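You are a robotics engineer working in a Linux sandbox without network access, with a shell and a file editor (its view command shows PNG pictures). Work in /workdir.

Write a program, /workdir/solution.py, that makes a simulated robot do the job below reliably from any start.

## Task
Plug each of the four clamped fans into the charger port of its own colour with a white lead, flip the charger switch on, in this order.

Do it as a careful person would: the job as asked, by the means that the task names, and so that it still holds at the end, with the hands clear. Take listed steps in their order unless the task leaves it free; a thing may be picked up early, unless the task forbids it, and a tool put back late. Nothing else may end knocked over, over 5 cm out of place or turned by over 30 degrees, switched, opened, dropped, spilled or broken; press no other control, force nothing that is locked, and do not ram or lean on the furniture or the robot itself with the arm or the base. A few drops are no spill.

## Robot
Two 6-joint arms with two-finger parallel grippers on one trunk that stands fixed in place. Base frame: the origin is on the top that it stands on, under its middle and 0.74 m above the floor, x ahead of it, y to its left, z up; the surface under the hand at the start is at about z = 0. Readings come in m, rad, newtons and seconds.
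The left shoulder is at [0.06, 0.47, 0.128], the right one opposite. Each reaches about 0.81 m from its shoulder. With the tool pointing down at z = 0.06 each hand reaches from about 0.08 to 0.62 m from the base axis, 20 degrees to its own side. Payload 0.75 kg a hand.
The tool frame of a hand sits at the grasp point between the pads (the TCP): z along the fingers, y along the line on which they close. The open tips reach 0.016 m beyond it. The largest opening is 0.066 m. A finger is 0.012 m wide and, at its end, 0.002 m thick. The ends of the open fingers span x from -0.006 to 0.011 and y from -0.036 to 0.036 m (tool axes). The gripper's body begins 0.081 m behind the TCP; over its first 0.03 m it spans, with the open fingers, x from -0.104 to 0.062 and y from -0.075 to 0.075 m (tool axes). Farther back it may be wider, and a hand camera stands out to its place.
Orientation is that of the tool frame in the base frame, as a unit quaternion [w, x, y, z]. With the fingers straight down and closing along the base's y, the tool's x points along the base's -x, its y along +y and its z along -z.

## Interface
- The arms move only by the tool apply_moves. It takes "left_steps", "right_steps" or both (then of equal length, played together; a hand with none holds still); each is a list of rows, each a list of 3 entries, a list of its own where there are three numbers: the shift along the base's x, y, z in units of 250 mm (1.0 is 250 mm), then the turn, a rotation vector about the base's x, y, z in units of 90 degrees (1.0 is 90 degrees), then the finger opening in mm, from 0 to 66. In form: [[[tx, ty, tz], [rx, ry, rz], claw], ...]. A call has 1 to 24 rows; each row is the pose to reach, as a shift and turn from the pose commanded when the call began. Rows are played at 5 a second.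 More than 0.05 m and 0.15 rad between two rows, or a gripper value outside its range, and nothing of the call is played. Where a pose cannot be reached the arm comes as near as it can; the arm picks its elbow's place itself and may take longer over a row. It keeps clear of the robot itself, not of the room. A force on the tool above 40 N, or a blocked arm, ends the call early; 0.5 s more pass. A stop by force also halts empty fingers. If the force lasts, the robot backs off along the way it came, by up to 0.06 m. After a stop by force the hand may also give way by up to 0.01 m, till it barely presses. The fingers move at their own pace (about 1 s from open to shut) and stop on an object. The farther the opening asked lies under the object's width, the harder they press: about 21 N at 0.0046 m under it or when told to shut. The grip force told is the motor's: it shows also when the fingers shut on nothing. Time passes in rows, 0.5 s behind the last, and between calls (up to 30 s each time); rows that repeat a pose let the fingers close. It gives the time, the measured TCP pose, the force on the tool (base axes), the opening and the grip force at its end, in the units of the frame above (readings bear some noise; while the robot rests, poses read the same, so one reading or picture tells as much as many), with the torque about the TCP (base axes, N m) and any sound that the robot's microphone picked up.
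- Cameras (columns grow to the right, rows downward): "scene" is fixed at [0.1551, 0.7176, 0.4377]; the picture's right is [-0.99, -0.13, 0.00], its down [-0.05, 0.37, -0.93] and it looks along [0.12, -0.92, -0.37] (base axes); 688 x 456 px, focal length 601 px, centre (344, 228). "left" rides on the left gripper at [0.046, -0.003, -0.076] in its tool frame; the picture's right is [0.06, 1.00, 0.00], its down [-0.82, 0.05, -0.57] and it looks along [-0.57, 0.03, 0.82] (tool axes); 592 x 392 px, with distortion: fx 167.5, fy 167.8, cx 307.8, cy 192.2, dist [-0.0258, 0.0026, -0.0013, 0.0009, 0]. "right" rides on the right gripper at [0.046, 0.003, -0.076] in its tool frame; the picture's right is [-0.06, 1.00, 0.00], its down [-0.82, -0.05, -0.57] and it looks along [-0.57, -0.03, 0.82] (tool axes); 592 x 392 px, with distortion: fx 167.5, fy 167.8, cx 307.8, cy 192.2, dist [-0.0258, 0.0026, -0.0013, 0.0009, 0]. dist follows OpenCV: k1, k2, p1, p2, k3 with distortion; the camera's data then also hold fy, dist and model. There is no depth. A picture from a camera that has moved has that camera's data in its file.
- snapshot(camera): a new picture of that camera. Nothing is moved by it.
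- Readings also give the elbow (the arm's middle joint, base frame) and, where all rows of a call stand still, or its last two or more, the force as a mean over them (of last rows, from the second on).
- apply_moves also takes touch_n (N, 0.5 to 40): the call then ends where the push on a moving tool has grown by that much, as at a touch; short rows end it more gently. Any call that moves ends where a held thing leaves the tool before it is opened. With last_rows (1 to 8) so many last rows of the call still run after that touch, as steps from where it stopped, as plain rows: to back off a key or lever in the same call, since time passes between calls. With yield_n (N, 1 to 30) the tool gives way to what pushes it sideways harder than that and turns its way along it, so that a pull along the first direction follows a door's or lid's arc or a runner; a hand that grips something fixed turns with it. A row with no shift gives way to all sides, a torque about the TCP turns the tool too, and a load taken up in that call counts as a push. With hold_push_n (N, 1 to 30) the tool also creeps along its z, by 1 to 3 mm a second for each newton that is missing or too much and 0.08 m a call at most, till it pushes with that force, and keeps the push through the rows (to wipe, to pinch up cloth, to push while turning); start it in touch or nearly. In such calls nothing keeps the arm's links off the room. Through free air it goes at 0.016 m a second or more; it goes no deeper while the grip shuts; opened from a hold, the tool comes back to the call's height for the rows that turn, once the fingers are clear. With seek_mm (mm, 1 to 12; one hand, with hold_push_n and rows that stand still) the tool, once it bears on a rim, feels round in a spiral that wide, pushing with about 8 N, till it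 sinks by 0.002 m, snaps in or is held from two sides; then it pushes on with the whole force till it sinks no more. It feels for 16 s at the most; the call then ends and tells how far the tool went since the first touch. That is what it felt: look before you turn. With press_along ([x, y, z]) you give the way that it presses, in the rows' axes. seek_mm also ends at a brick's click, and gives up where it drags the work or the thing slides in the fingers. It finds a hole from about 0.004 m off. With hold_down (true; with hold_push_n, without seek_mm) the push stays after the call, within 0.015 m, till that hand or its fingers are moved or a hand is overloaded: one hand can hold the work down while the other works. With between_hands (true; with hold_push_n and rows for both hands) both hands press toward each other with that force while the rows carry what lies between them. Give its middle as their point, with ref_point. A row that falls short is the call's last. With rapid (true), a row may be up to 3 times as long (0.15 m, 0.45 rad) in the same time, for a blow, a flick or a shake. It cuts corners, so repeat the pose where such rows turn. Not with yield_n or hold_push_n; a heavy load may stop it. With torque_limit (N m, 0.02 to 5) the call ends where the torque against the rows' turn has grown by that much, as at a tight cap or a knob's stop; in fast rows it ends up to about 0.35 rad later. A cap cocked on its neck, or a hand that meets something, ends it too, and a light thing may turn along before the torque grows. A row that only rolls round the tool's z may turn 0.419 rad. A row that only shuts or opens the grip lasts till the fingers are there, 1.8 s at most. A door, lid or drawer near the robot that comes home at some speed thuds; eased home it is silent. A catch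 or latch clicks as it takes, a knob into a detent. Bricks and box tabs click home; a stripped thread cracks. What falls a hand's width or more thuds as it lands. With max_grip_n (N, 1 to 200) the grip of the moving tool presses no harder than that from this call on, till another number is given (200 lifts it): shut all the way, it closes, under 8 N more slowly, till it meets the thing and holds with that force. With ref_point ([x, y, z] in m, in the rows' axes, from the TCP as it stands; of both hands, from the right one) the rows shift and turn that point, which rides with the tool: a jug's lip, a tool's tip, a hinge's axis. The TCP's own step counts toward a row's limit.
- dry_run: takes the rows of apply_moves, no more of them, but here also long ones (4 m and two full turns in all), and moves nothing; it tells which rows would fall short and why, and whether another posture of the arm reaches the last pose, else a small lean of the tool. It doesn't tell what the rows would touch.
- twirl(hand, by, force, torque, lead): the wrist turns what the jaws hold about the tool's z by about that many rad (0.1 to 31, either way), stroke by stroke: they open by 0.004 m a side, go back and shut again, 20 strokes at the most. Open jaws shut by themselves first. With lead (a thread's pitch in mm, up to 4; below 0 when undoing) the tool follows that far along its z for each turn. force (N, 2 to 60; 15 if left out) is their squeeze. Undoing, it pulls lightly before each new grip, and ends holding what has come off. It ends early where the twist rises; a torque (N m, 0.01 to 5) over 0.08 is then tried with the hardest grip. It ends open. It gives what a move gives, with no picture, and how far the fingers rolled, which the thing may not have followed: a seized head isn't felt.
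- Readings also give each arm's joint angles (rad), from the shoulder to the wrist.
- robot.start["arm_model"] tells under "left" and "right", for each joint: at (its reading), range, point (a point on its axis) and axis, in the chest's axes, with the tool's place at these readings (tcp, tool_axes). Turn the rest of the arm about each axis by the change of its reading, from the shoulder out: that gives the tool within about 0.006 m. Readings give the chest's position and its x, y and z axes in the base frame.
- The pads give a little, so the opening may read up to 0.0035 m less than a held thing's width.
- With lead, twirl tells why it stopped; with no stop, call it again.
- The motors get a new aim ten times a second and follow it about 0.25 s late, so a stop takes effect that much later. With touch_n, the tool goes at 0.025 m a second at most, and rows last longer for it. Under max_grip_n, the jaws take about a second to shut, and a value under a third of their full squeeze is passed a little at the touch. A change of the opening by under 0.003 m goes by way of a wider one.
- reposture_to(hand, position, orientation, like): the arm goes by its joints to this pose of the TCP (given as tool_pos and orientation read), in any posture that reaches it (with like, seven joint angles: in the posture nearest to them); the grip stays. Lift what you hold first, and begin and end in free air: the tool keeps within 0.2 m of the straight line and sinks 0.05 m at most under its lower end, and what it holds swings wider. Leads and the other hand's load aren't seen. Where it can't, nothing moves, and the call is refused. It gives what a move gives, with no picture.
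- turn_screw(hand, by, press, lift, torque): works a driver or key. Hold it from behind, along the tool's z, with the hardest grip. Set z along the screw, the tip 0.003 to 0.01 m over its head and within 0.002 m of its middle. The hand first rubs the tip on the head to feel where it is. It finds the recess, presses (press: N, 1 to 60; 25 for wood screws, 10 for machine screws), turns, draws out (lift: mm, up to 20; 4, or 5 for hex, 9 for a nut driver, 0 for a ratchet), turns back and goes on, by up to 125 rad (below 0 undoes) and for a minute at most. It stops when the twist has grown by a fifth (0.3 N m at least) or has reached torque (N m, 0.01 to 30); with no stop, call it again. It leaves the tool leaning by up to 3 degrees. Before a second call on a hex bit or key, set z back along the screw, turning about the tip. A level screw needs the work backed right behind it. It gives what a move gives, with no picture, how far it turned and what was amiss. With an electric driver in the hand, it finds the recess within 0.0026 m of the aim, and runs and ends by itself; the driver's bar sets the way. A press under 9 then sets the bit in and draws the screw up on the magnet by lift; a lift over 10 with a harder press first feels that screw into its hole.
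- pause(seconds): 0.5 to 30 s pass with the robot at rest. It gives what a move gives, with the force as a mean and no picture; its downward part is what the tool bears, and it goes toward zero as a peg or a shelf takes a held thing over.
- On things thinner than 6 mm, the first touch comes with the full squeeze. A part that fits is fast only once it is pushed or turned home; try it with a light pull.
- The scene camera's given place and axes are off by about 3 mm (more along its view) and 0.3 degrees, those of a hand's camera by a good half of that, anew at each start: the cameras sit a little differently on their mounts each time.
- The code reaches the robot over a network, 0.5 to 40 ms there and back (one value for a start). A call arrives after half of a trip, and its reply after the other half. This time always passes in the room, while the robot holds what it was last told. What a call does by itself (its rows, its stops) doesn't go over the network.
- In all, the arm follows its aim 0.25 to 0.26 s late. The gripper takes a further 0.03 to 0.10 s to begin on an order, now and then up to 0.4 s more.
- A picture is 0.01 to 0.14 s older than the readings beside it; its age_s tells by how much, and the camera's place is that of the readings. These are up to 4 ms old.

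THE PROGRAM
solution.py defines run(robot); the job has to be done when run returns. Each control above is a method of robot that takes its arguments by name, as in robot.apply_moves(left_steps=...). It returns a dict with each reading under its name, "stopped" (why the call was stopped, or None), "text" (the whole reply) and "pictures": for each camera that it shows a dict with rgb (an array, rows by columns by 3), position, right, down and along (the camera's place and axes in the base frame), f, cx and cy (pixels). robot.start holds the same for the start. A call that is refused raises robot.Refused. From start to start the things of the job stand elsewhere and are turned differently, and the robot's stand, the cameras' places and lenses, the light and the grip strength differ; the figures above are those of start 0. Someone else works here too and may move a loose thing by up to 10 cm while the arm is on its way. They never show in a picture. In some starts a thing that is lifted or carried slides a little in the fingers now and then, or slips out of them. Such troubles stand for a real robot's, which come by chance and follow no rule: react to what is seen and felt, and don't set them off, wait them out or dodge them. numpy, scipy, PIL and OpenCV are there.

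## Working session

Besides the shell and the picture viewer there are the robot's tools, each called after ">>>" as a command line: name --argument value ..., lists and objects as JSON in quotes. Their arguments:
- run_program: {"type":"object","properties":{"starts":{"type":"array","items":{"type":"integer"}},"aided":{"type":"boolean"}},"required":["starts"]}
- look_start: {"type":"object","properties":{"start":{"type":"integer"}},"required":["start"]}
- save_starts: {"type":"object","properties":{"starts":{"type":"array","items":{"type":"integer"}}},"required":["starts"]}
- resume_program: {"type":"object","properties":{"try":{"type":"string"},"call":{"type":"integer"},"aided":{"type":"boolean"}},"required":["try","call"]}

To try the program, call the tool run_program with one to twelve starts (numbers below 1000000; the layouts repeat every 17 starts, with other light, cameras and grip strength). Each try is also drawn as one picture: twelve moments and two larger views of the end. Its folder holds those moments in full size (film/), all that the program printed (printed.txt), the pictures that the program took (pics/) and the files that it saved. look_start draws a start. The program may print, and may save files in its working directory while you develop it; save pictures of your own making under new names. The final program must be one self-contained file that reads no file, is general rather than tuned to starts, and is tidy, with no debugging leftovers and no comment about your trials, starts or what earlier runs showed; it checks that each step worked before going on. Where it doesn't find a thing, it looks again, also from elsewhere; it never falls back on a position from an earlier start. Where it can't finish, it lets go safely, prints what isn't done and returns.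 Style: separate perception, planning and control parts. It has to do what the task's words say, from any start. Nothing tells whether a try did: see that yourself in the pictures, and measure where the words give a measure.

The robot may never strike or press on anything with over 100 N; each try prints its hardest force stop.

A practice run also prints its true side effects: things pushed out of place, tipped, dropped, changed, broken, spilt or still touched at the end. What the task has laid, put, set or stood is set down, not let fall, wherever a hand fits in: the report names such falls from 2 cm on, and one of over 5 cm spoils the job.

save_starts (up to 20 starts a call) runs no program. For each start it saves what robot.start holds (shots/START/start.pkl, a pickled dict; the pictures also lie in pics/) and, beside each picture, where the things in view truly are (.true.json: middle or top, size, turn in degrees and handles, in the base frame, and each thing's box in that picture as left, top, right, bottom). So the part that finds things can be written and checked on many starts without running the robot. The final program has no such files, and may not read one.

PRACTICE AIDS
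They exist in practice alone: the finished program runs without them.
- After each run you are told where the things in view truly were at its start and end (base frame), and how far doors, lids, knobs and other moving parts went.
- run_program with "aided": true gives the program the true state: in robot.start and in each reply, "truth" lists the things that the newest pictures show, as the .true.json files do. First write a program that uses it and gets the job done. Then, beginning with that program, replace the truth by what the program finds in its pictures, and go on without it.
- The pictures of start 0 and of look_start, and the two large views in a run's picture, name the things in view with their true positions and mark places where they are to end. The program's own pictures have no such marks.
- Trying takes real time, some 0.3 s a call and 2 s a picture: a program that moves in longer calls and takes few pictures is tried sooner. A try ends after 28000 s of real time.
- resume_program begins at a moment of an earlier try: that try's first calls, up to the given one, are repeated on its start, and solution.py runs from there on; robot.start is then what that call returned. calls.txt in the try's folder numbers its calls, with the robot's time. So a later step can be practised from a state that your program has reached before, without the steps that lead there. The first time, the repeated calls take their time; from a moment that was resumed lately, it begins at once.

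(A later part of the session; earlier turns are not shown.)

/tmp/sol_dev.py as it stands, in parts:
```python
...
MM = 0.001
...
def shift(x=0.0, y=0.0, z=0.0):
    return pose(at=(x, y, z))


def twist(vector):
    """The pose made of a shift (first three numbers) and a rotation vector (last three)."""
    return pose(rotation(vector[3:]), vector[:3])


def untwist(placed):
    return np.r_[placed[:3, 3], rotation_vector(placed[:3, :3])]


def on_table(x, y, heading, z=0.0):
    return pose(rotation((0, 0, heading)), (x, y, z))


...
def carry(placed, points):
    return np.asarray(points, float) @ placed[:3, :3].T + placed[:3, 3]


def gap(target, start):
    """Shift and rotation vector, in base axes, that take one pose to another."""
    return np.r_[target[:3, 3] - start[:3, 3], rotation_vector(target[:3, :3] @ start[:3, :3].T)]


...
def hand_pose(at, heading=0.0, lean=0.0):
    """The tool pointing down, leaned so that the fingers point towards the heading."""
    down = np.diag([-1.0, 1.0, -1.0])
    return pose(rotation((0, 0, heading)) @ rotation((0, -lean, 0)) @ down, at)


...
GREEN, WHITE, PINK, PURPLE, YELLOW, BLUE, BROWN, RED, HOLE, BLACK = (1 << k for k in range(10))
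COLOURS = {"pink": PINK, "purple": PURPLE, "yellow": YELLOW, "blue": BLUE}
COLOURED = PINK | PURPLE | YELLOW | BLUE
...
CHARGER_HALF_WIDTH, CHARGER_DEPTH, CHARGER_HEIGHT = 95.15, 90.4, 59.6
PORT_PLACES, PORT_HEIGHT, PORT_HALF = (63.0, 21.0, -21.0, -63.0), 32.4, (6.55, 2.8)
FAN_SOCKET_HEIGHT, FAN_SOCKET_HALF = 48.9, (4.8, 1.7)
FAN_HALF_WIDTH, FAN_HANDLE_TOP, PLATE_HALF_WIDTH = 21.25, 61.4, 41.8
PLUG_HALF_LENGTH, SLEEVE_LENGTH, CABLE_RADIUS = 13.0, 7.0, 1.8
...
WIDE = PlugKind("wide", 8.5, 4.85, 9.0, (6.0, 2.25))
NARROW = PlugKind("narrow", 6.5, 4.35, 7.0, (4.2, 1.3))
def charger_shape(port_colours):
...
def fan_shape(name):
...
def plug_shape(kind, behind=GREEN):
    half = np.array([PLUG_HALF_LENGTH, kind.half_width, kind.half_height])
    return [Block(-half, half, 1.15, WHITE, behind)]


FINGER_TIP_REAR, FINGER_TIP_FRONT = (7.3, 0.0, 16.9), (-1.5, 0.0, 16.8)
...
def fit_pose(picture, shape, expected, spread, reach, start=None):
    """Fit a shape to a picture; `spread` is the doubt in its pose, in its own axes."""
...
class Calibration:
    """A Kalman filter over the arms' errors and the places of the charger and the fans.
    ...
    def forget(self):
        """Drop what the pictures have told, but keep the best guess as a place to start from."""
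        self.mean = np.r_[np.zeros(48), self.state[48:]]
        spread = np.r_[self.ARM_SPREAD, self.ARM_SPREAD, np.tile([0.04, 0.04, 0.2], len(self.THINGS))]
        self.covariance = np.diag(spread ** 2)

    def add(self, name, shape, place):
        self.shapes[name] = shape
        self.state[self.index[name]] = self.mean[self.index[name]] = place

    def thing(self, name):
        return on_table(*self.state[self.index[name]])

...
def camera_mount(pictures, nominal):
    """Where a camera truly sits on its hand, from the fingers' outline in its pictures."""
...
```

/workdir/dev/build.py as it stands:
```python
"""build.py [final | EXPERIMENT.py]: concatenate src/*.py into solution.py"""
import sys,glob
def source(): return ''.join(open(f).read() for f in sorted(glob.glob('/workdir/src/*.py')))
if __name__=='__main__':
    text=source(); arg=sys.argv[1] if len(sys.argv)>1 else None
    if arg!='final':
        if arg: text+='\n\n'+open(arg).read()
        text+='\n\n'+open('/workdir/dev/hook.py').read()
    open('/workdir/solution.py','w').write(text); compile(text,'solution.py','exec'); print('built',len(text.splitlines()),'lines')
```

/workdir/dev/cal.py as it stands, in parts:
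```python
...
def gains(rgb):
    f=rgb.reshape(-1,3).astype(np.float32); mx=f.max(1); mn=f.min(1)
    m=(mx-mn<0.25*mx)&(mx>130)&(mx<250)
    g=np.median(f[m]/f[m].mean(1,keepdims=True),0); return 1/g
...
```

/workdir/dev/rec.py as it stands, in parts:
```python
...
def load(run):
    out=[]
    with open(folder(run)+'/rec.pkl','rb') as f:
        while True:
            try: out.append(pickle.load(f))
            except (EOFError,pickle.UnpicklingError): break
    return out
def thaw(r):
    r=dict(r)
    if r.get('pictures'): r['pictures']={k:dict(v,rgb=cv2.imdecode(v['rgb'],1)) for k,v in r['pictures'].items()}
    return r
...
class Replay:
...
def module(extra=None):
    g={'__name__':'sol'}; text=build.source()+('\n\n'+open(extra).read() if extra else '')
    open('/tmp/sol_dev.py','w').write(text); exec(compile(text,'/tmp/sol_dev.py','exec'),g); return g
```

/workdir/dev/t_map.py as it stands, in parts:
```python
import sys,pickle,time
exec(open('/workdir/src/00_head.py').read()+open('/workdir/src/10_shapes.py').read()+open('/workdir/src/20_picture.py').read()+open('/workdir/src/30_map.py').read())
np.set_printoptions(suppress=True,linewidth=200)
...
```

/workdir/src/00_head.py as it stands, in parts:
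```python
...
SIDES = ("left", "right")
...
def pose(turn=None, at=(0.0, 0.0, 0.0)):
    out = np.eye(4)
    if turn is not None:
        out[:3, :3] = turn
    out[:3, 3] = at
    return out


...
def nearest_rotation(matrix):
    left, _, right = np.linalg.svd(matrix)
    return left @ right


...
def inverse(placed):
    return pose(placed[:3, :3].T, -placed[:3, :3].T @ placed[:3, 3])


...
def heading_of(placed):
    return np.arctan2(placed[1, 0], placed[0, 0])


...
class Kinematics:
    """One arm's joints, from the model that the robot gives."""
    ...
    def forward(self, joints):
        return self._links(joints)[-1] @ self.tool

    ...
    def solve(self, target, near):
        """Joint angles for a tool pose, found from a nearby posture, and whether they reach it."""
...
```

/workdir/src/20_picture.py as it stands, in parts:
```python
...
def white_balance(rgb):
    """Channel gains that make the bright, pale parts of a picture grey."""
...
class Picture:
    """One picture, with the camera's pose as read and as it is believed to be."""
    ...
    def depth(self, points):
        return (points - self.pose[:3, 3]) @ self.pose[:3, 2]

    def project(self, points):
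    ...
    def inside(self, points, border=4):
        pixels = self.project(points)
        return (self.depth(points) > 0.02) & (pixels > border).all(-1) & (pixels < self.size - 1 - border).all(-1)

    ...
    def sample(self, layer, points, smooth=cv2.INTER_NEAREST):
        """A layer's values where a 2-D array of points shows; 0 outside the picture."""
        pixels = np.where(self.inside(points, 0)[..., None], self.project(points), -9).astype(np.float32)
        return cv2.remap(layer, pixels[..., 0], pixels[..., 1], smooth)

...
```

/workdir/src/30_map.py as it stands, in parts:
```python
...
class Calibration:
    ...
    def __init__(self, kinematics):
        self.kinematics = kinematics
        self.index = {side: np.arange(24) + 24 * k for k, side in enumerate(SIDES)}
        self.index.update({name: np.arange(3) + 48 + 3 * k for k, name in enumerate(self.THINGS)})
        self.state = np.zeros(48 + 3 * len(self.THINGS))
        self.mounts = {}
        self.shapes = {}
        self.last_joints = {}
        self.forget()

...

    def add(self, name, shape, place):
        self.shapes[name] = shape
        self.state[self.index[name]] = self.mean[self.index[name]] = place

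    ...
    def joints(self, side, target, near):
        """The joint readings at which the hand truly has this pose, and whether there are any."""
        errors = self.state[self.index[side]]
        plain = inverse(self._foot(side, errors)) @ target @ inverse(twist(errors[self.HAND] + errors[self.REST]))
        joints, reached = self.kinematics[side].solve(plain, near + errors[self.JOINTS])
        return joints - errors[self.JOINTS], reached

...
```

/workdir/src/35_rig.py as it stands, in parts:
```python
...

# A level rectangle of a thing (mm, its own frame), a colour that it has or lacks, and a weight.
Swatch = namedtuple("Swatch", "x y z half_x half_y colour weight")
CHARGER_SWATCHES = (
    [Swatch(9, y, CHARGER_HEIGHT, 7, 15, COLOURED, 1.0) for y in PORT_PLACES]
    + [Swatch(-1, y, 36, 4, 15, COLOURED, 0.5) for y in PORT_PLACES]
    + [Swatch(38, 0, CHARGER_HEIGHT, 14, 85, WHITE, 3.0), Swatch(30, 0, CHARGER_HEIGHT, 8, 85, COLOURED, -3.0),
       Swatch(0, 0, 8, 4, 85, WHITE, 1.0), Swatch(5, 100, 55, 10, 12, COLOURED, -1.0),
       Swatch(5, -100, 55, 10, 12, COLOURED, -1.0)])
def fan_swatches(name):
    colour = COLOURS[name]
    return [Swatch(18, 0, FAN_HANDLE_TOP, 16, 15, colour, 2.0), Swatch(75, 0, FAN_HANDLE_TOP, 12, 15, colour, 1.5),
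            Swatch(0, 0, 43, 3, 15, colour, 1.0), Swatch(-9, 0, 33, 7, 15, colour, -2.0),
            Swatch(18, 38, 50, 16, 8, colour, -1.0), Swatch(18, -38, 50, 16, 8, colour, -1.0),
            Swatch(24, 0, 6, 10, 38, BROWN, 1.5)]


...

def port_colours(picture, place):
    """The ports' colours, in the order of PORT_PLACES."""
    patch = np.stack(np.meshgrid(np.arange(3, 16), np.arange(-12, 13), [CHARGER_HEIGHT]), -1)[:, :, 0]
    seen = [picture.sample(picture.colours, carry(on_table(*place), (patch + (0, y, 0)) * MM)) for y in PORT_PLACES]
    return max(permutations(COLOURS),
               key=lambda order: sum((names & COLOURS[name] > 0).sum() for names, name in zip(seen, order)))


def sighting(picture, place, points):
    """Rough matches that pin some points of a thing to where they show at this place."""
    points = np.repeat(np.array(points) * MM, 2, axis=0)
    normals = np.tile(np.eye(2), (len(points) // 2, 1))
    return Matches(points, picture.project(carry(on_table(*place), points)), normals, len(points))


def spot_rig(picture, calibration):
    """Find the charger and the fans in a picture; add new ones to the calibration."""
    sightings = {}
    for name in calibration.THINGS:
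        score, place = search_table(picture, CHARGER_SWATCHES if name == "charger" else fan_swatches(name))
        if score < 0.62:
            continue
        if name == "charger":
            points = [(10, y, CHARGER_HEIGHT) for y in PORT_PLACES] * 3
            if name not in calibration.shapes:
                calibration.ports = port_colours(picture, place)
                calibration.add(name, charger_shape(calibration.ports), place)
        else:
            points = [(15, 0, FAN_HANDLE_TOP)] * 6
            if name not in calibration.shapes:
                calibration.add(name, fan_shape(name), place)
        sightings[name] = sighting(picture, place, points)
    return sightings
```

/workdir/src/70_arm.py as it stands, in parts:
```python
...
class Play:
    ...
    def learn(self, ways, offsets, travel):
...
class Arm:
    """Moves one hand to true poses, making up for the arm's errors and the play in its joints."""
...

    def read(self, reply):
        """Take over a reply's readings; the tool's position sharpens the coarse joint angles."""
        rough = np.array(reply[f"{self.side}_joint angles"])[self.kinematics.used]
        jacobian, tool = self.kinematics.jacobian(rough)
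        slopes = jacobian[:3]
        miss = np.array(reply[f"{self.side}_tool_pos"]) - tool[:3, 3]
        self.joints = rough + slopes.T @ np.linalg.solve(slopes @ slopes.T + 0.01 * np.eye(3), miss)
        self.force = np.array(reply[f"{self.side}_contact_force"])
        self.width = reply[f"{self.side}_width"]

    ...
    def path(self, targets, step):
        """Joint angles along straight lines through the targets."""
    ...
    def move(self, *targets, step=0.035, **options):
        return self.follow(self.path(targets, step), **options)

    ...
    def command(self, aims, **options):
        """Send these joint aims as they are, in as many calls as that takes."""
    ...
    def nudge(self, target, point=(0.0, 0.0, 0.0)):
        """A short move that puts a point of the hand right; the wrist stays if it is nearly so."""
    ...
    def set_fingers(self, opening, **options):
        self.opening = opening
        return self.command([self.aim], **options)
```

View /workdir/view/a.png

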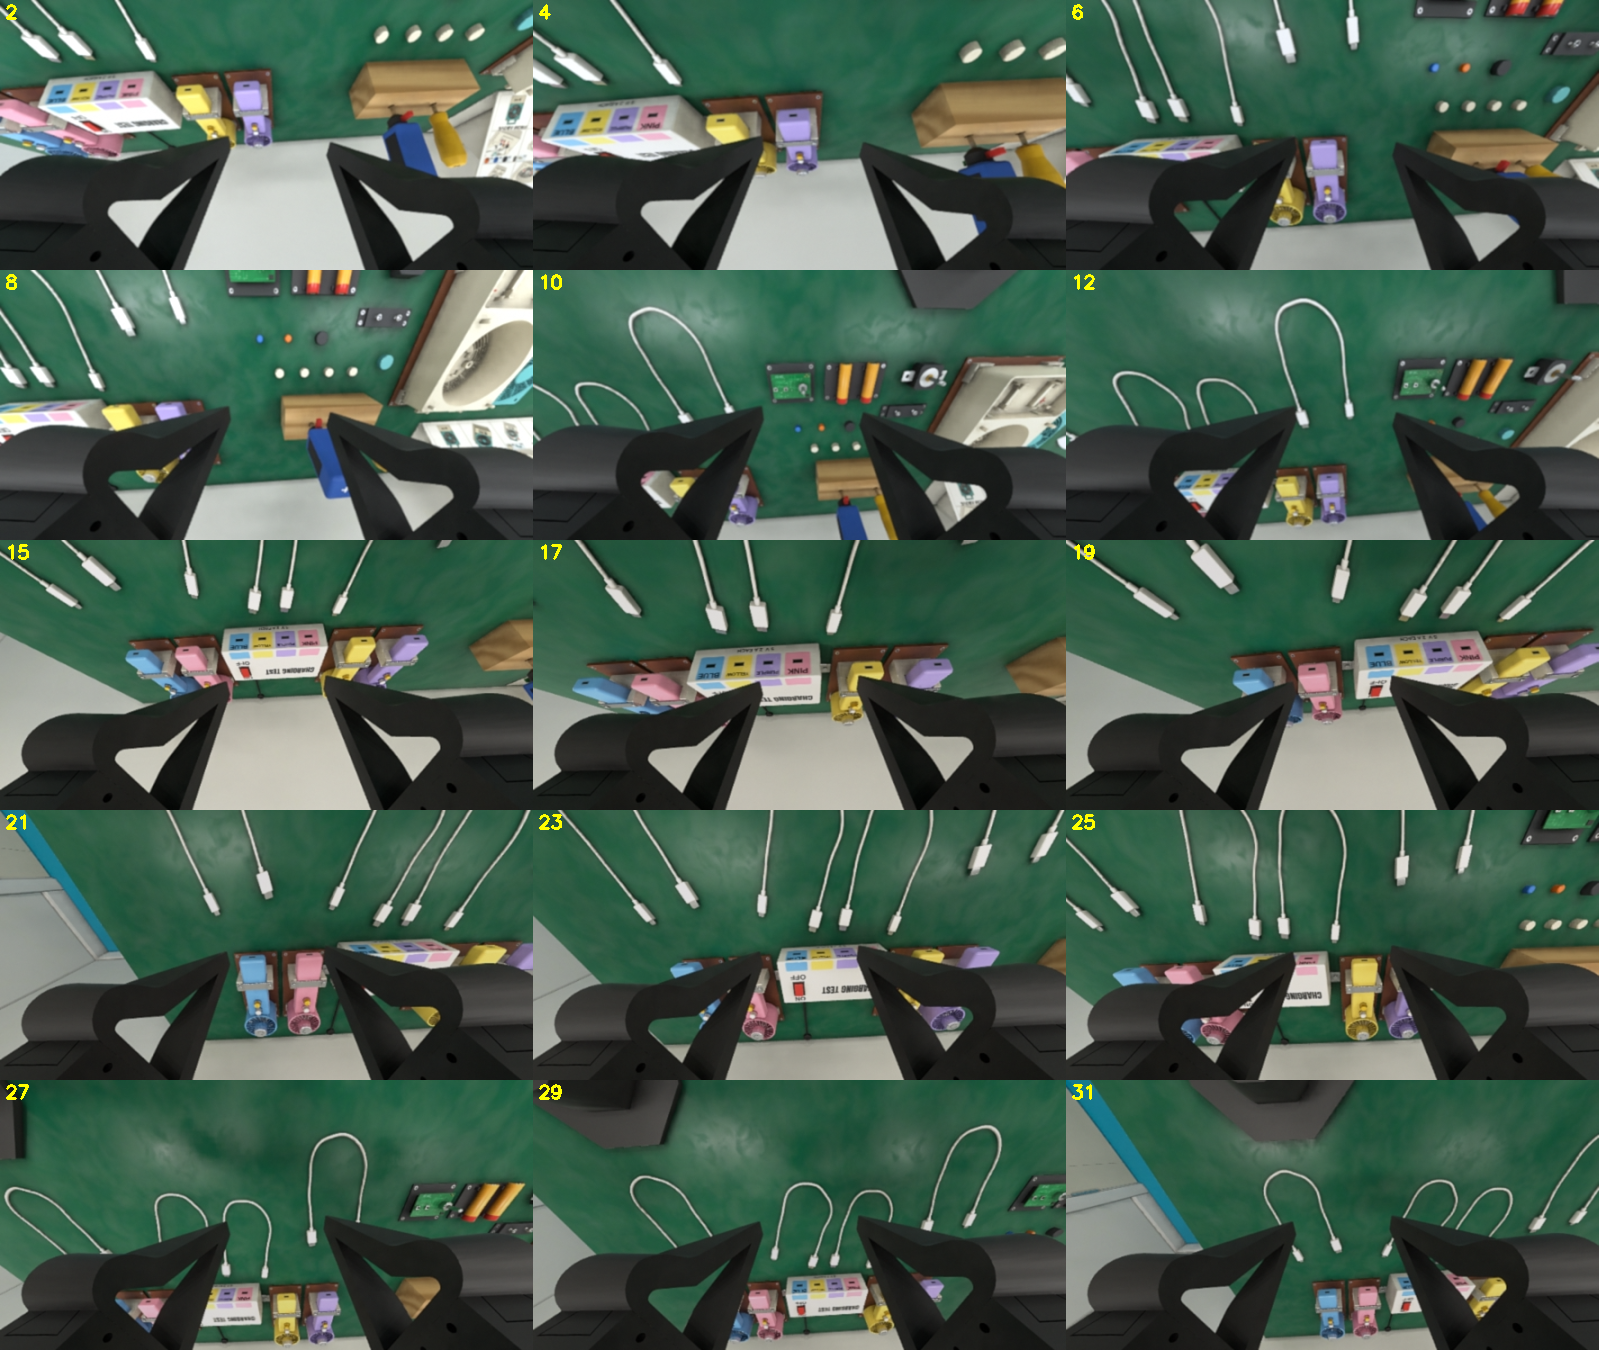

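```bash
cd /workdir; python3 - <<'E'
s=open('src/35_rig.py').read()
a=s.index('# A level rectangle'); b=s.index('def port_colours')
s=s[:a]+'''# A level rectangle of a thing (mm, its own frame) and a colour that it has or lacks.
Swatch = namedtuple("Swatch", "x y z half_x half_y colour has")


def swatches_of(name):
    if name == "charger":
        return ([Swatch(9, y, 60, 6, 12, COLOURED, True) for y in PORT_PLACES]
                + [Swatch(0, y, 36, 3, 33, COLOURED, True) for y in (-42, 42)]
                + [Swatch(33, 0, 60, 9, 81, WHITE, True), Swatch(0, 0, 6, 3, 81, WHITE, True),
                   Swatch(-12, 0, 6, 3, 81, GREEN, True), Swatch(12, 93, 60, 6, 3, COLOURED, False),
                   Swatch(12, -93, 60, 6, 3, COLOURED, False)])
    colour = COLOURS[name]
    return [Swatch(18, 0, 60, 15, 15, colour, True), Swatch(0, 0, 42, 3, 12, colour, True),
            Swatch(-9, 0, 36, 6, 15, colour, False), Swatch(24, 33, 60, 9, 6, colour, False),
            Swatch(24, -33, 60, 9, 6, colour, False), Swatch(51, 0, 60, 3, 15, colour, False),
            Swatch(24, 0, 6, 9, 36, BROWN | colour, True), Swatch(21, 0, 6, 6, 39, GREEN, False)]


def search_table(picture, names):
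    """For each thing, how well its swatches fit (0 to 1) at their best place, and that place."""
    cell = 3
    xs, ys = np.arange(200, 750, cell), np.arange(-700, 700, cell)
    best = {name: (0.0, None) for name in names}
    for heading in np.radians([0, -8, 8, -18, 18]):
        turn = on_table(0, 0, heading)
        layers = {}
        for name in names:
            logs, swatches = 0.0, swatches_of(name)
            for x, y, z, half_x, half_y, colour, has in swatches:
                if z not in layers:
                    grid = np.stack(np.meshgrid(xs, ys, [z], indexing="ij"), -1)[:, :, 0]
                    layers[z] = picture.sample(picture.colours, carry(turn, grid * MM))
                size = half_y // cell * 2 + 1, half_x // cell * 2 + 1
                share = cv2.blur((layers[z] & colour > 0).astype(np.float32), size)
                logs = logs + np.roll(np.log(0.02 + (share if has else 1 - share)), (-x // cell, -y // cell), (0, 1))
            score = cv2.GaussianBlur(np.exp(logs / len(swatches)), (0, 0), 0.7) - 0.05 * abs(heading)
            i, j = np.unravel_index(score.argmax(), score.shape)
            if score[i, j] > best[name][0]:
                best[name] = score[i, j], np.r_[carry(turn, (xs[i] * MM, ys[j] * MM, 0))[:2], heading]
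    return best


'''+s[b:]
s=s.replace('''    for name in calibration.THINGS:
        score, place = search_table(picture, CHARGER_SWATCHES if name == "charger" else fan_swatches(name))
''','''    for name, (score, place) in search_table(picture, calibration.THINGS).items():
''')
open('src/35_rig.py','w').write(s)
s=open('src/20_picture.py').read()
s=s.replace('''        pixels = np.where(self.inside(points, 0)[..., None], self.project(points), -9).astype(np.float32)
''','''        pixels = np.where(self.depth(points)[..., None] > 0.02, self.project(points), -9).astype(np.float32)
''')
open('src/20_picture.py','w').write(s)
E
cat > dev/t_rig.py <<'E'
import sys,time; sys.path.insert(0,'/workdir/dev')
from rec import *
globals().update(module())
for s in (1,5,8,12,13):
    R=load(f'007_start{s}'); st=thaw(R[0][2])
    sw=[t for t in st['truth'] if 'switch' in t['name']]
    X,Y=sw[0]['centre'][0]-0.0555,sw[0]['centre'][1]+0.063
    for k in (2,4,15,17,19):
        (sd,d),=thaw(R[k][2])['pictures'].items()
        p=Picture(d,white_balance(st['pictures'][sd]['rgb'])); t=time.time(); out=[]
        B=search_table(p,Calibration.THINGS)
        for n,d in (('charger',0),('purple',.255),('yellow',.16),('pink',-.16),('blue',-.255)):
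            sc,pl=B[n]
            out.append(f'{n[:3]} {sc:.2f} '+(f'{(pl[0]-X)*1000:4.0f} {(pl[1]-Y-d)*1000:4.0f} {np.degrees(pl[2]):3.0f}' if pl is not None else '-'))
        print(s,k,sd[0],' | '.join(out),round(time.time()-t,1))
E
export OMP_NUM_THREADS=1 OPENBLAS_NUM_THREADS=1; python3 dev/t_rig.py 2>&1
```

```text
1 2 l cha 0.87  -14   12   0 | pur 0.94  -15    4  -8 | yel 0.95  -14    5   0 | pin 0.81   -7   29 -18 | blu 0.86   -8   33 -18 0.5
1 4 l cha 0.76   -8   24   0 | pur 0.96  -14    3   0 | yel 0.95  -11   11   0 | pin 0.83    1   38  -8 | blu 0.71   -8  207   0 0.4
1 15 r cha 0.92   11   27   0 | pur 0.83   32   56   8 | yel 0.86   27   36   8 | pin 0.99   11   22   0 | blu 0.97    5   33  -8 0.4
1 17 r cha 0.92    2   18   0 | pur 0.74    0 -207  -8 | yel 0.91   13   28   8 | pin 1.00   -3   33  -8 | blu 0.98   -8   47  -8 0.4
1 19 r cha 0.78   23   60   0 | pur 0.82   17 -183   0 | yel 0.82    9 -138  -8 | pin 0.92   23   16   0 | blu 0.97   15   19  -8 0.4
5 2 l cha 0.89   -8   19   0 | pur 0.94  -19    2   8 | yel 0.96  -14    9   0 | pin 0.88    1   31  -8 | blu 0.89    9   34 -18 0.4
5 4 l cha 0.79   -1   24   8 | pur 0.94  -17    7   0 | yel 0.93  -11   15  -8 | pin 0.90   13   39 -18 | blu 0.89   20   50 -18 0.4
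5 15 r cha 0.86  -14  -17   0 | pur 0.89    5  -35  18 | yel 0.91   -4  -31   8 | pin 0.93  -23  -10   8 | blu 0.91  -29    1   0 0.4
5 17 r cha 0.82  -11  -16  -8 | pur 0.93    8  -39   8 | yel 0.99    2  -33   0 | pin 0.95  -19   -0  -8 | blu 0.93  -27   11 -18 0.4
5 19 r cha 0.90    7  -18  -8 | pur 0.74    1 -246 -18 | yel 0.87   30  -18  18 | pin 0.94   -9  -21   8 | blu 0.95  -17  -11   0 0.4
8 2 l cha 0.85   -6  -13   0 | pur 0.93  -21  -19   0 | yel 0.98  -15  -11   0 | pin 0.83  -21  216   0 | blu 0.83   26  -30 -18 0.6
8 4 l cha 0.87    1  -12   8 | pur 0.92  -22  -19   8 | yel 0.95  -12  -10   8 | pin 0.81  -18  222   0 | blu 0.75   -1  173   8 0.4
8 15 r cha 0.89   10   -1   0 | pur 0.84   27   -9  18 | yel 0.88   21   -4  18 | pin 1.00    7   -6   0 | blu 0.99    4   -4   0 0.4
8 17 r cha 0.92    7   -1   0 | pur 0.80   -9 -235  -8 | yel 0.90   17   -3   8 | pin 0.98    4    0   0 | blu 0.96    3    6 -18 0.3
8 19 r cha 0.58   -5  -39 -18 | pur 0.64    6 -236   8 | yel 0.71    1 -182   0 | pin 1.00    7   -6   0 | blu 1.00    4   -4   0 0.4
12 2 l cha 0.89   -5   16   0 | pur 0.94  -19    2   8 | yel 0.94  -12    7   8 | pin 0.88    6   28 -18 | blu 0.88   13   27 -18 0.5
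12 4 l cha 0.83    2   21   8 | pur 0.97  -16    3   8 | yel 0.97  -10   11   8 | pin 0.89   20   30 -18 | blu 0.83   26   38 -18 0.5
12 15 r cha 0.91   -2    4   0 | pur 0.93   -6   -5   8 | yel 0.94   -4   -3  18 | pin 0.99    8    5   0 | blu 0.97   11    7   0 0.5
12 17 r cha 0.91   -2    4   0 | pur 0.97   -6   -5   8 | yel 0.98   -2   -3   8 | pin 0.98    8    2   0 | blu 0.95   17    7   0 0.5
12 19 r cha 0.89   -8    1   0 | pur 0.75  -14 -230   0 | yel 0.75  -13 -172  -8 | pin 0.99    3   -1   8 | blu 0.99    8    7   0 0.4
13 2 l cha 0.74    8  -16   0 | pur 0.92  -20    0  -8 | yel 0.96   -8    1   0 | pin 0.78   -8  213   0 | blu 0.82  245 1088   0 0.3
13 4 l cha 0.73   28    0   8 | pur 0.92  -19    6  -8 | yel 0.98   -2   10   0 | pin 0.75    9  209   8 | blu 0.78  103  951   8 0.4
13 15 r cha 0.94   11   -7   0 | pur 0.97   19  -17   8 | yel 0.99   17  -11   0 | pin 0.97   14   -6   0 | blu 0.95   11   -6  -8 0.3
13 17 r cha 0.90    8   -4   0 | pur 0.99   16  -14   8 | yel 0.91   14  -14   0 | pin 0.91   15   -5  -8 | blu 0.90   17   -7 -18 0.4
13 19 r cha 0.89    5  -10   0 | pur 0.96   11  -27   8 | yel 0.95   11  -20   8 | pin 0.99   11   -6   0 | blu 0.98    8   -3  -8 0.3
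```

```bash
cd /workdir; python3 - <<'E'
s=open('src/35_rig.py').read()
s=s.replace('''            Swatch(24, 0, 6, 9, 36, BROWN | colour, True), Swatch(21, 0, 6, 6, 39, GREEN, False)]''','''            Swatch(78, 0, 60, 9, 15, colour | BLACK, True), Swatch(24, 0, 6, 9, 36, BROWN | colour, True),
            Swatch(21, 0, 6, 6, 39, GREEN, False)]''')
a=s.index('def spot_rig')
s=s[:a]+'''def spot_rig(picture, calibration):
    """Find the charger and the fans in a picture; add new ones to the calibration."""
    found = search_table(picture, calibration.THINGS)
    score, place = found.pop("charger")
    sightings = {}
    if score > 0.72:
        if "charger" not in calibration.shapes:
            calibration.ports = port_colours(picture, place)
            calibration.add("charger", charger_shape(calibration.ports), place)
        sightings["charger"] = sighting(picture, place, [(10, y, CHARGER_HEIGHT) for y in PORT_PLACES] * 3)
    if "charger" not in calibration.shapes:
        return sightings
    charger = calibration.thing("charger")
    for name, (score, place) in found.items():
        if score > 0.85 and abs(carry(inverse(charger), (*place[:2], 0))[1]) > CHARGER_HALF_WIDTH * MM:
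            if name not in calibration.shapes:
                calibration.add(name, fan_shape(name), (*place[:2], heading_of(charger)))
            sightings[name] = sighting(picture, place, [(15, 0, FAN_HANDLE_TOP)] * 4)
    return sightings
'''
open('src/35_rig.py','w').write(s)
E
cat > src/60_eyes.py <<'E'


# ======================================================================================
# Perception: the hand cameras
# ======================================================================================

class Eyes:
    """Takes the hand cameras' pictures and keeps the calibration up to date with them."""

    def __init__(self, robot, calibration):
        self.robot, self.calibration = robot, calibration
        self.gains, self.nominal = {}, {}
        for side in SIDES:
            data = robot.start["pictures"][side]
            self.gains[side] = white_balance(data["rgb"])
            tool = calibration.kinematics[side].forward(read_joints(robot.start, side, calibration.kinematics[side]))
            self.nominal[side] = inverse(tool) @ Picture(data, self.gains[side]).read_pose
            calibration.mounts[side] = self.nominal[side]

    def take(self, arm):
        picture = Picture(self.robot.snapshot(camera=arm.side)["pictures"][arm.side], self.gains[arm.side])
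        picture.side, picture.opening = arm.side, arm.width
        picture.joints = arm.kinematics.solve(picture.read_pose @ inverse(self.nominal[arm.side]), arm.joints)[0]
        arm.joints = picture.joints
        self.calibration.place(picture)
        return picture

    def look(self, arm, reach=4.0):
        picture = self.take(arm)
        self.calibration.learn(picture, reach)
        return picture

    def search(self, arm):
        """A picture in which the charger and the fans are first sought by their colours."""
        picture = self.take(arm)
        picture.sightings = spot_rig(picture, self.calibration)
        picture.agreed = self.calibration.learn(picture, 9.0, picture.sightings) if picture.sightings else 0
        return picture

    def review(self, pictures):
        """Measure where the cameras sit, and go through the first pictures once more."""
        for side in SIDES:
            own = [picture for picture in pictures if picture.side == side]
            self.calibration.mounts[side] = camera_mount(own, self.nominal[side])
        self.calibration.forget()
        for picture in pictures:
            picture.agreed = self.calibration.learn(picture, 6.0)
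E
python3 - <<'E'
s=open('/workdir/src/70_arm.py').read()
a=s.index('    def read(self, reply):'); b=s.index('        self.force =')
s=s[:a]+'''    def read(self, reply):
        self.joints = read_joints(reply, self.side, self.kinematics)
'''+s[b:]
open('/workdir/src/70_arm.py','w').write(s)
s=open('/workdir/src/00_head.py').read()
s+='''

def read_joints(reply, side, kinematics):
    """An arm's joint angles; the tool's position sharpens their coarse readings."""
    rough = np.array(reply[f"{side}_joint angles"])[kinematics.used]
    jacobian, tool = kinematics.jacobian(rough)
    slopes, miss = jacobian[:3], np.array(reply[f"{side}_tool_pos"]) - tool[:3, 3]
    return rough + slopes.T @ np.linalg.solve(slopes @ slopes.T + 0.01 * np.eye(3), miss)
'''
open('/workdir/src/00_head.py','w').write(s)
E
cat > dev/t_cal.py <<'E'
import sys,time; sys.path.insert(0,'/workdir/dev')
from rec import *
globals().update(module())
def setup(run):
    rb=Replay(run); st=rb.start
    chest=pose(nearest_rotation(np.array(st['chest axes']).T),st['chest position'])
    C=Calibration({sd:Kinematics(st['arm_model'][sd],chest) for sd in SIDES}); E=Eyes(rb,C); A={sd:Arm(rb,sd,C) for sd in SIDES}
    def at(k):
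        sd=rb.rec[k][1]['camera']; A[sd].read(rb.rec[k-1][2]); rb.n=k-1; return A[sd]
    return rb,C,E,at
def survey(run,verbose=False):
    rb,C,E,at=setup(run); P=[]
    for k in (15,17,19,2,4):
        p=E.search(at(k)); P.append(p)
        if verbose: print(' ',k,list(p.sightings),p.agreed,round(p.surprise))
    E.review(P)
    if verbose: print(' review',[(p.agreed,round(p.surprise)) for p in P])
    Q=[E.look(at(k)) for k in (21,23,25,27,29,31,6,8,10,12)]
    return rb,C,E,P,Q
if __name__=='__main__':
  for s in (1,5,8,12,13):
    t=time.time(); rb,C,E,P,Q=survey(f'007_start{s}',True)
    sw=[t for t in rb.start['truth'] if 'switch' in t['name']]
    X,Y=sw[0]['centre'][0]-0.0555,sw[0]['centre'][1]+0.063
    print(s,[round(q.surprise) for q in Q],C.ports,((C.state[48:].reshape(5,3)-[[X,Y+d,0] for d in (0,-.16,.255,.16,-.255)])*1000).round(1).tolist(),round(time.time()-t))
E
export OMP_NUM_THREADS=1 OPENBLAS_NUM_THREADS=1; python3 dev/t_cal.py 2>&1
```

```text
(no output)
```

```bash
cd /workdir; sed -i "s/^globals().update(module())/globals().update({k:v for k,v in module().items() if k!='__name__'})/" dev/t_cal.py; export OMP_NUM_THREADS=1 OPENBLAS_NUM_THREADS=1; python3 dev/t_cal.py 2>&1
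```

```text
  15 ['charger', 'pink', 'yellow', 'blue'] 471 6
  17 ['charger', 'pink', 'purple', 'yellow', 'blue'] 593 2
  19 ['charger', 'pink', 'yellow', 'blue'] 518 4
  2 ['charger', 'purple', 'yellow'] 502 6
  4 ['charger', 'pink', 'purple', 'yellow'] 495 2
 review [(541, 3), (591, 2), (516, 4), (501, 5), (495, 3)]
1 [3, 3, 3, 3, 2, 1, 2, 1, 0, 1] ('pink', 'purple', 'yellow', 'blue') [[-6.6, -1.8, -9.8], [-8.2, -2.0, -9.5], [-4.2, -2.0, -12.3], [-5.1, -1.9, -5.9], [-9.0, -2.2, -10.9]] 5
  15 ['charger', 'pink', 'purple', 'yellow', 'blue'] 511 4
  17 ['charger', 'pink', 'purple', 'yellow', 'blue'] 611 1
  19 ['charger', 'pink', 'yellow', 'blue'] 514 2
  2 ['charger', 'purple', 'yellow', 'blue'] 504 5
  4 ['charger', 'pink', 'purple', 'yellow', 'blue'] 544 1
 review [(513, 2), (612, 1), (518, 2), (98, 11), (0, 22)]
5 [7, 2, 2, 0, 1, 1, 1, 1, 2, 1] ('pink', 'purple', 'yellow', 'blue') [[11.8, -11.7, -12.6], [9.8, -11.7, -10.2], [14.8, -11.6, -10.6], [13.7, -11.3, -17.4], [8.6, -11.7, -13.1]] 7
  15 ['charger', 'pink', 'yellow', 'blue'] 562 0
  17 ['charger', 'pink', 'yellow', 'blue'] 679 7
  19 ['pink', 'blue'] 448 2
  2 ['charger', 'purple', 'yellow'] 633 6
  4 ['charger', 'purple', 'yellow'] 677 5
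 review [(600, 0), (690, 8), (450, 2), (217, 4), (346, 29)]
8 [4, 3, 11, 3, 2, 1, 3, 3, 8, 2] ('pink', 'purple', 'yellow', 'blue') [[0.1, 4.3, 2.7], [0.4, 4.3, 1.8], [-0.3, 6.1, 37.4], [-0.4, 4.4, 7.1], [0.6, 4.3, 5.1]] 6
  15 ['charger', 'pink', 'purple', 'yellow', 'blue'] 499 0
  17 ['charger', 'pink', 'purple', 'yellow', 'blue'] 600 3
  19 ['charger', 'pink', 'blue'] 485 3
  2 ['charger', 'purple', 'yellow'] 509 4
  4 ['charger', 'pink', 'purple', 'yellow', 'blue'] 545 2
 review [(513, 0), (614, 4), (486, 5), (474, 4), (541, 4)]
12 [5, 3, 2, 2, 1, 2, 1, 1, 1, 1] ('pink', 'purple', 'yellow', 'blue') [[-0.4, -1.2, -4.2], [-1.4, -0.8, -0.2], [0.5, -1.1, -6.7], [0.1, -1.2, -0.2], [-1.7, -0.7, -3.1]] 7
  15 ['charger', 'pink', 'purple', 'yellow', 'blue'] 500 1
  17 ['charger', 'pink', 'purple', 'yellow', 'blue'] 568 4
  19 ['charger', 'pink', 'purple', 'yellow', 'blue'] 555 3
  2 ['charger', 'purple', 'yellow'] 457 6
  4 ['charger', 'purple', 'yellow'] 454 1
 review [(501, 0), (569, 4), (558, 4), (0, 3), (73, 1)]
13 [3, 1, 2, 2, 1, 1, 29, 3, 2, 6] ('pink', 'purple', 'yellow', 'blue') [[0.5, -1.1, 7.2], [1.4, -0.9, 5.8], [-1.3, -0.8, 6.6], [-0.7, -1.2, 7.3], [1.9, -0.6, 10.3]] 5
```

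```bash
cd /workdir; python3 - <<'E'
s=open('src/60_eyes.py').read()
a=s.index('    def review(')
s=s[:a]+'''    def measure_mount(self, side, pictures):
        self.calibration.remount(side, camera_mount(pictures, self.nominal[side]))
'''
open('src/60_eyes.py','w').write(s)
s=open('src/30_map.py').read()
a=s.index('        self.mounts = {}'); b=s.index('    def add(')
s=s[:a]+'''        self.mean = self.state.copy()
        spread = np.r_[self.ARM_SPREAD, self.ARM_SPREAD, np.tile([0.04, 0.04, 0.15], len(self.THINGS))]
        self.covariance = np.diag(spread ** 2)
        self.mounts, self.shapes, self.last_joints = {}, {}, {}
        self.ports = None

    def remount(self, side, mount):
        """Take a better place of the camera on its hand; the camera itself stays where it is."""
        hand = self.index[side][self.HAND]
        self.state[hand] = self.mean[hand] = untwist(twist(self.state[hand]) @ self.mounts[side] @ inverse(mount))
        self.mounts[side] = mount

'''+s[b:]
open('src/30_map.py','w').write(s)
E
cat > exp/common.py <<'E'
r=np.radians
class X: pass
def mm(v): return (np.array(v)*1000).round(1)
def g6(v): return (np.array(v)*[1e3,1e3,1e3,57.3,57.3,57.3]).round(1)
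def begin(robot,left=False):
    st=robot.start; x=X(); x.robot=robot
    chest=pose(nearest_rotation(np.array(st['chest axes']).T),st['chest position'])
    x.C=C=Calibration({sd:Kinematics(st['arm_model'][sd],chest) for sd in SIDES}); x.E=E=Eyes(robot,C)
    x.A={sd:Arm(robot,sd,C) for sd in SIDES}; x.L,x.R=L,R=x.A['left'],x.A['right']
    x.log=open('log.txt','w',buffering=1)
    L.move(hand_pose((0.2,0.36,0.28)))
    R.move(hand_pose((0.32,-0.16,0.22),0,r(35))); P=[E.search(R)]
    for dy in (0.0,-0.2):
        R.move(C.thing('charger')@hand_pose((-0.09,dy,0.15),0,r(35))); P.append(E.search(R))
    E.measure_mount('right',P)
    sw=[t for t in st['truth'] if 'switch' in t['name']][0]['centre']
    x.T=C.thing('charger')@inverse(shift(sw[0]-0.0555,sw[1]+0.063))
    return x
def true_plug(x,reply,name,near):
    T=[t for t in reply['truth'] if t['name']==name]
    if not T: return None
    t=min(T,key=lambda t:np.linalg.norm(carry(x.T,t['centre'])-near))
    return x.T@on_table(t['centre'][0],t['centre'][1],r(t['yaw']+90),t['centre'][2]),t
def extra(o): return [l for l in o['text'].split('\n') if not any(l.startswith(k) for k in ('time_s','left_','right_','chest','left joints','right joints'))]
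def grasp_pose(plug,lean,grip_x=-2,clear=1.0):
    H=hand_pose((0,0,0),0,lean); mid=carry(H,np.array((2.9,0,16.85))*MM); rear=carry(H,np.array(FINGER_TIP_REAR)*MM)
    return on_table(plug[0,3],plug[1,3],heading_of(plug))@hand_pose((grip_x*MM-mid[0],0,clear*MM-rear[2]),0,lean)
def pick(x,arm,kind,plug,lean,grip_x=-2):
    E=x.E; pr=lambda *a: print(*a,file=x.log); arm.opening=36
    for h,reach in ((0.05,10),(0.018,5)):
        G=grasp_pose(plug,lean,grip_x); arm.move(shift(z=h)@G); pr('at',h,g6(gap(shift(z=h)@G,arm.hand)))
        p=E.look(arm); lev=on_table(plug[0,3],plug[1,3],heading_of(plug),kind.half_height*MM)
        f=fit_pose(p,plug_shape(kind),lev,[.01,.01,.0005,.02,.02,.2],reach); plug=f.pose
        pr('fit',f.share,f.count,g6(untwist(inverse(lev)@plug)),'truth-fit',g6(untwist(inverse(plug)@true_plug(x,x.robot.last,kind.name+' plug',plug[:3,3])[0])),'call',x.robot.n)
    G=grasp_pose(plug,lean,grip_x); tip=np.array((2.9,0,16.85))*MM
    for h in (0.008,0.003,0):
        arm.nudge(shift(z=h)@G,tip); pr('down',h,mm(arm.miss(shift(z=h)@G,tip)),arm.force)
    before=arm.hand
    o=arm.set_fingers(0); pr('shut',arm.width,o[arm.side+'_gripper_force'],arm.force,extra(o),g6(gap(arm.hand,before)))
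    held=inverse(arm.hand)@plug; E.take(arm)
    arm.move(shift(z=0.045)@G,step=0.015); return held
def in_hand(x,arm,kind,held,tag=''):
    p=x.E.look(arm); f=fit_pose(p,plug_shape(kind,GREEN|BLACK|COLOURED|BROWN),p.hand@held,[.002,.001,.001,.03,.1,.03],5)
    tp=true_plug(x,x.robot.last,kind.name+' plug',f.pose[:3,3])
    print(tag,'in hand',round(f.share,2),f.count,g6(untwist(inverse(p.hand@held)@f.pose)),'w',arm.width,'truth-fit',mm(untwist(inverse(f.pose)@tp[0])[:3]),tp[1]['centre'],tp[1]['yaw'],tp[1]['tilt'],'call',x.robot.n,file=x.log)
    return inverse(p.hand)@f.pose
E
cat exp/common.py > exp/e1.py; cat >> exp/e1.py <<'E'
def run(robot):
    x=begin(robot); R=x.R; C=x.C; pr=lambda *a: print(*a,file=x.log)
    for kind,near,sock in ((NARROW,(0.35,-0.391,0),C.thing('blue')@shift(z=FAN_SOCKET_HEIGHT*MM)),(WIDE,(0.317,-0.307,0),C.thing('charger')@shift(y=-0.063,z=PORT_HEIGHT*MM))):
        R.move(hand_pose((0.36,-0.32,0.15))); x.E.look(R)
        plug=true_plug(x,robot.last,kind.name+' plug',np.array(near))[0]
        held=pick(x,R,kind,plug,r(20)); held=in_hand(x,R,kind,held,'lifted')
        def at(d): return sock@shift(x=-(PLUG_HALF_LENGTH+kind.blade)*MM+d*MM)@inverse(held)
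        R.move(shift(z=0.02)@at(-30),at(-20)); held=in_hand(x,R,kind,held,'front')
        for d in (-12,-7,-4,-2):
            tip=carry(held,((PLUG_HALF_LENGTH+kind.blade)*MM,0,0))
            R.nudge(at(d),tip); pr('d',d,mm(R.miss(at(d),tip)),g6(gap(at(d),R.hand))[3:],R.force)
            if d in(-7,-2): held=in_hand(x,R,kind,held,str(d))
        q=R.joints.copy(); aim=R.aim.copy(); q2=C.joints('right',at(8),q)[0]; q1=C.joints('right',at(-2),q)[0]
        for k in range(1,11):
            o=R.command([aim+(q2-q1)*k/5]*2); pr('push',2*k,mm(carry(inverse(sock)@R.hand,tip)),R.force,extra(o))
            if k in (3,6,10): in_hand(x,R,kind,held,'pushed')
        R.command([aim+(q2-q1)*1.0]*2); pr('relax',mm(carry(inverse(sock)@R.hand,tip)),R.force)
        o=R.set_fingers(26); pr('open',extra(o)); x.E.take(R); pr(true_plug(x,robot.last,kind.name+' plug',sock[:3,3])[1])
        R.move(shift(-0.02,0,0.06)@R.hand); x.E.take(R); pr(true_plug(x,robot.last,kind.name+' plug',sock[:3,3])[1]); R.opening=66
    robot.snapshot(camera='scene'); pr((R.play.values.T*1000).round(1))
E
python3 dev/build.py exp/e1.py
```

```text
built 949 lines
```

>>> run_program --starts '[0]' --aided true

```text
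start 0: the program ran to its end; ended at 78 s after 86 calls; force stops 0; side effects: none; picture: runs/008_start0/film.png
truly, at the start (base frame, m): charging lead middle [0.244, 0.113, 0.002]; wide plug middle [0.351, 0.098, 0.005], turned -74.0 degrees; narrow plug middle [0.325, 0.184, 0.005], turned -74.0 degrees; charging lead middle [0.21, -0.088, 0.002]; wide plug middle [0.304, -0.143, 0.005], turned -96.0 degrees; narrow plug middle [0.312, -0.053, 0.005], turned -96.0 degrees; charging lead middle [0.313, -0.236, 0.002]; wide plug middle [0.384, -0.154, 0.005], turned -65.0 degrees; narrow plug middle [0.421, -0.236, 0.005], turned -65.0 degrees; charging lead middle [0.243, -0.387, 0.002]; wide plug middle [0.317, -0.307, 0.005], turned -67.0 degrees; narrow plug middle [0.35, -0.391, 0.005], turned -67.0 degrees; charger switch middle [0.503, -0.143, 0.064], turned to -0.0 degrees (shut 0.0, open 24.0); control board middle [0.263, 0.345, 0.032], turned -90.0 degrees; blue key middle [0.353, 0.35, 0.006], turned -90.0 degrees
truly, at the end (base frame, m): charging lead middle [0.244, 0.113, 0.002]; wide plug middle [0.351, 0.098, 0.005], turned -74.0 degrees; narrow plug middle [0.325, 0.184, 0.005], turned -74.0 degrees; charging lead middle [0.21, -0.088, 0.002]; wide plug middle [0.304, -0.143, 0.005], turned -96.0 degrees; narrow plug middle [0.312, -0.053, 0.005], turned -96.0 degrees; charging lead middle [0.313, -0.236, 0.002]; wide plug middle [0.384, -0.154, 0.005], turned -65.0 degrees; narrow plug middle [0.421, -0.236, 0.005], turned -65.0 degrees; charging lead middle [0.334, -0.222, 0.007]; wide plug middle [0.425, -0.131, 0.007], turned -74.0 degrees; narrow plug middle [0.423, -0.323, 0.005], turned -117.0 degrees;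 charger switch middle [0.503, -0.143, 0.064], turned to -0.0 degrees (shut 0.0, open 24.0); control board middle [0.263, 0.345, 0.032], turned -90.0 degrees; orange cell middle [0.263, 0.435, 0.014], turned -90.0 degrees; orange cell middle [0.263, 0.48, 0.014], turned -90.0 degrees
truly, parts that move: charger switch turns from 0 (shut) to 24 (open) degrees: -0 at the start, -0 to -0 on the way, -0 at the end
calls 86 real s 93 cpu 9
```

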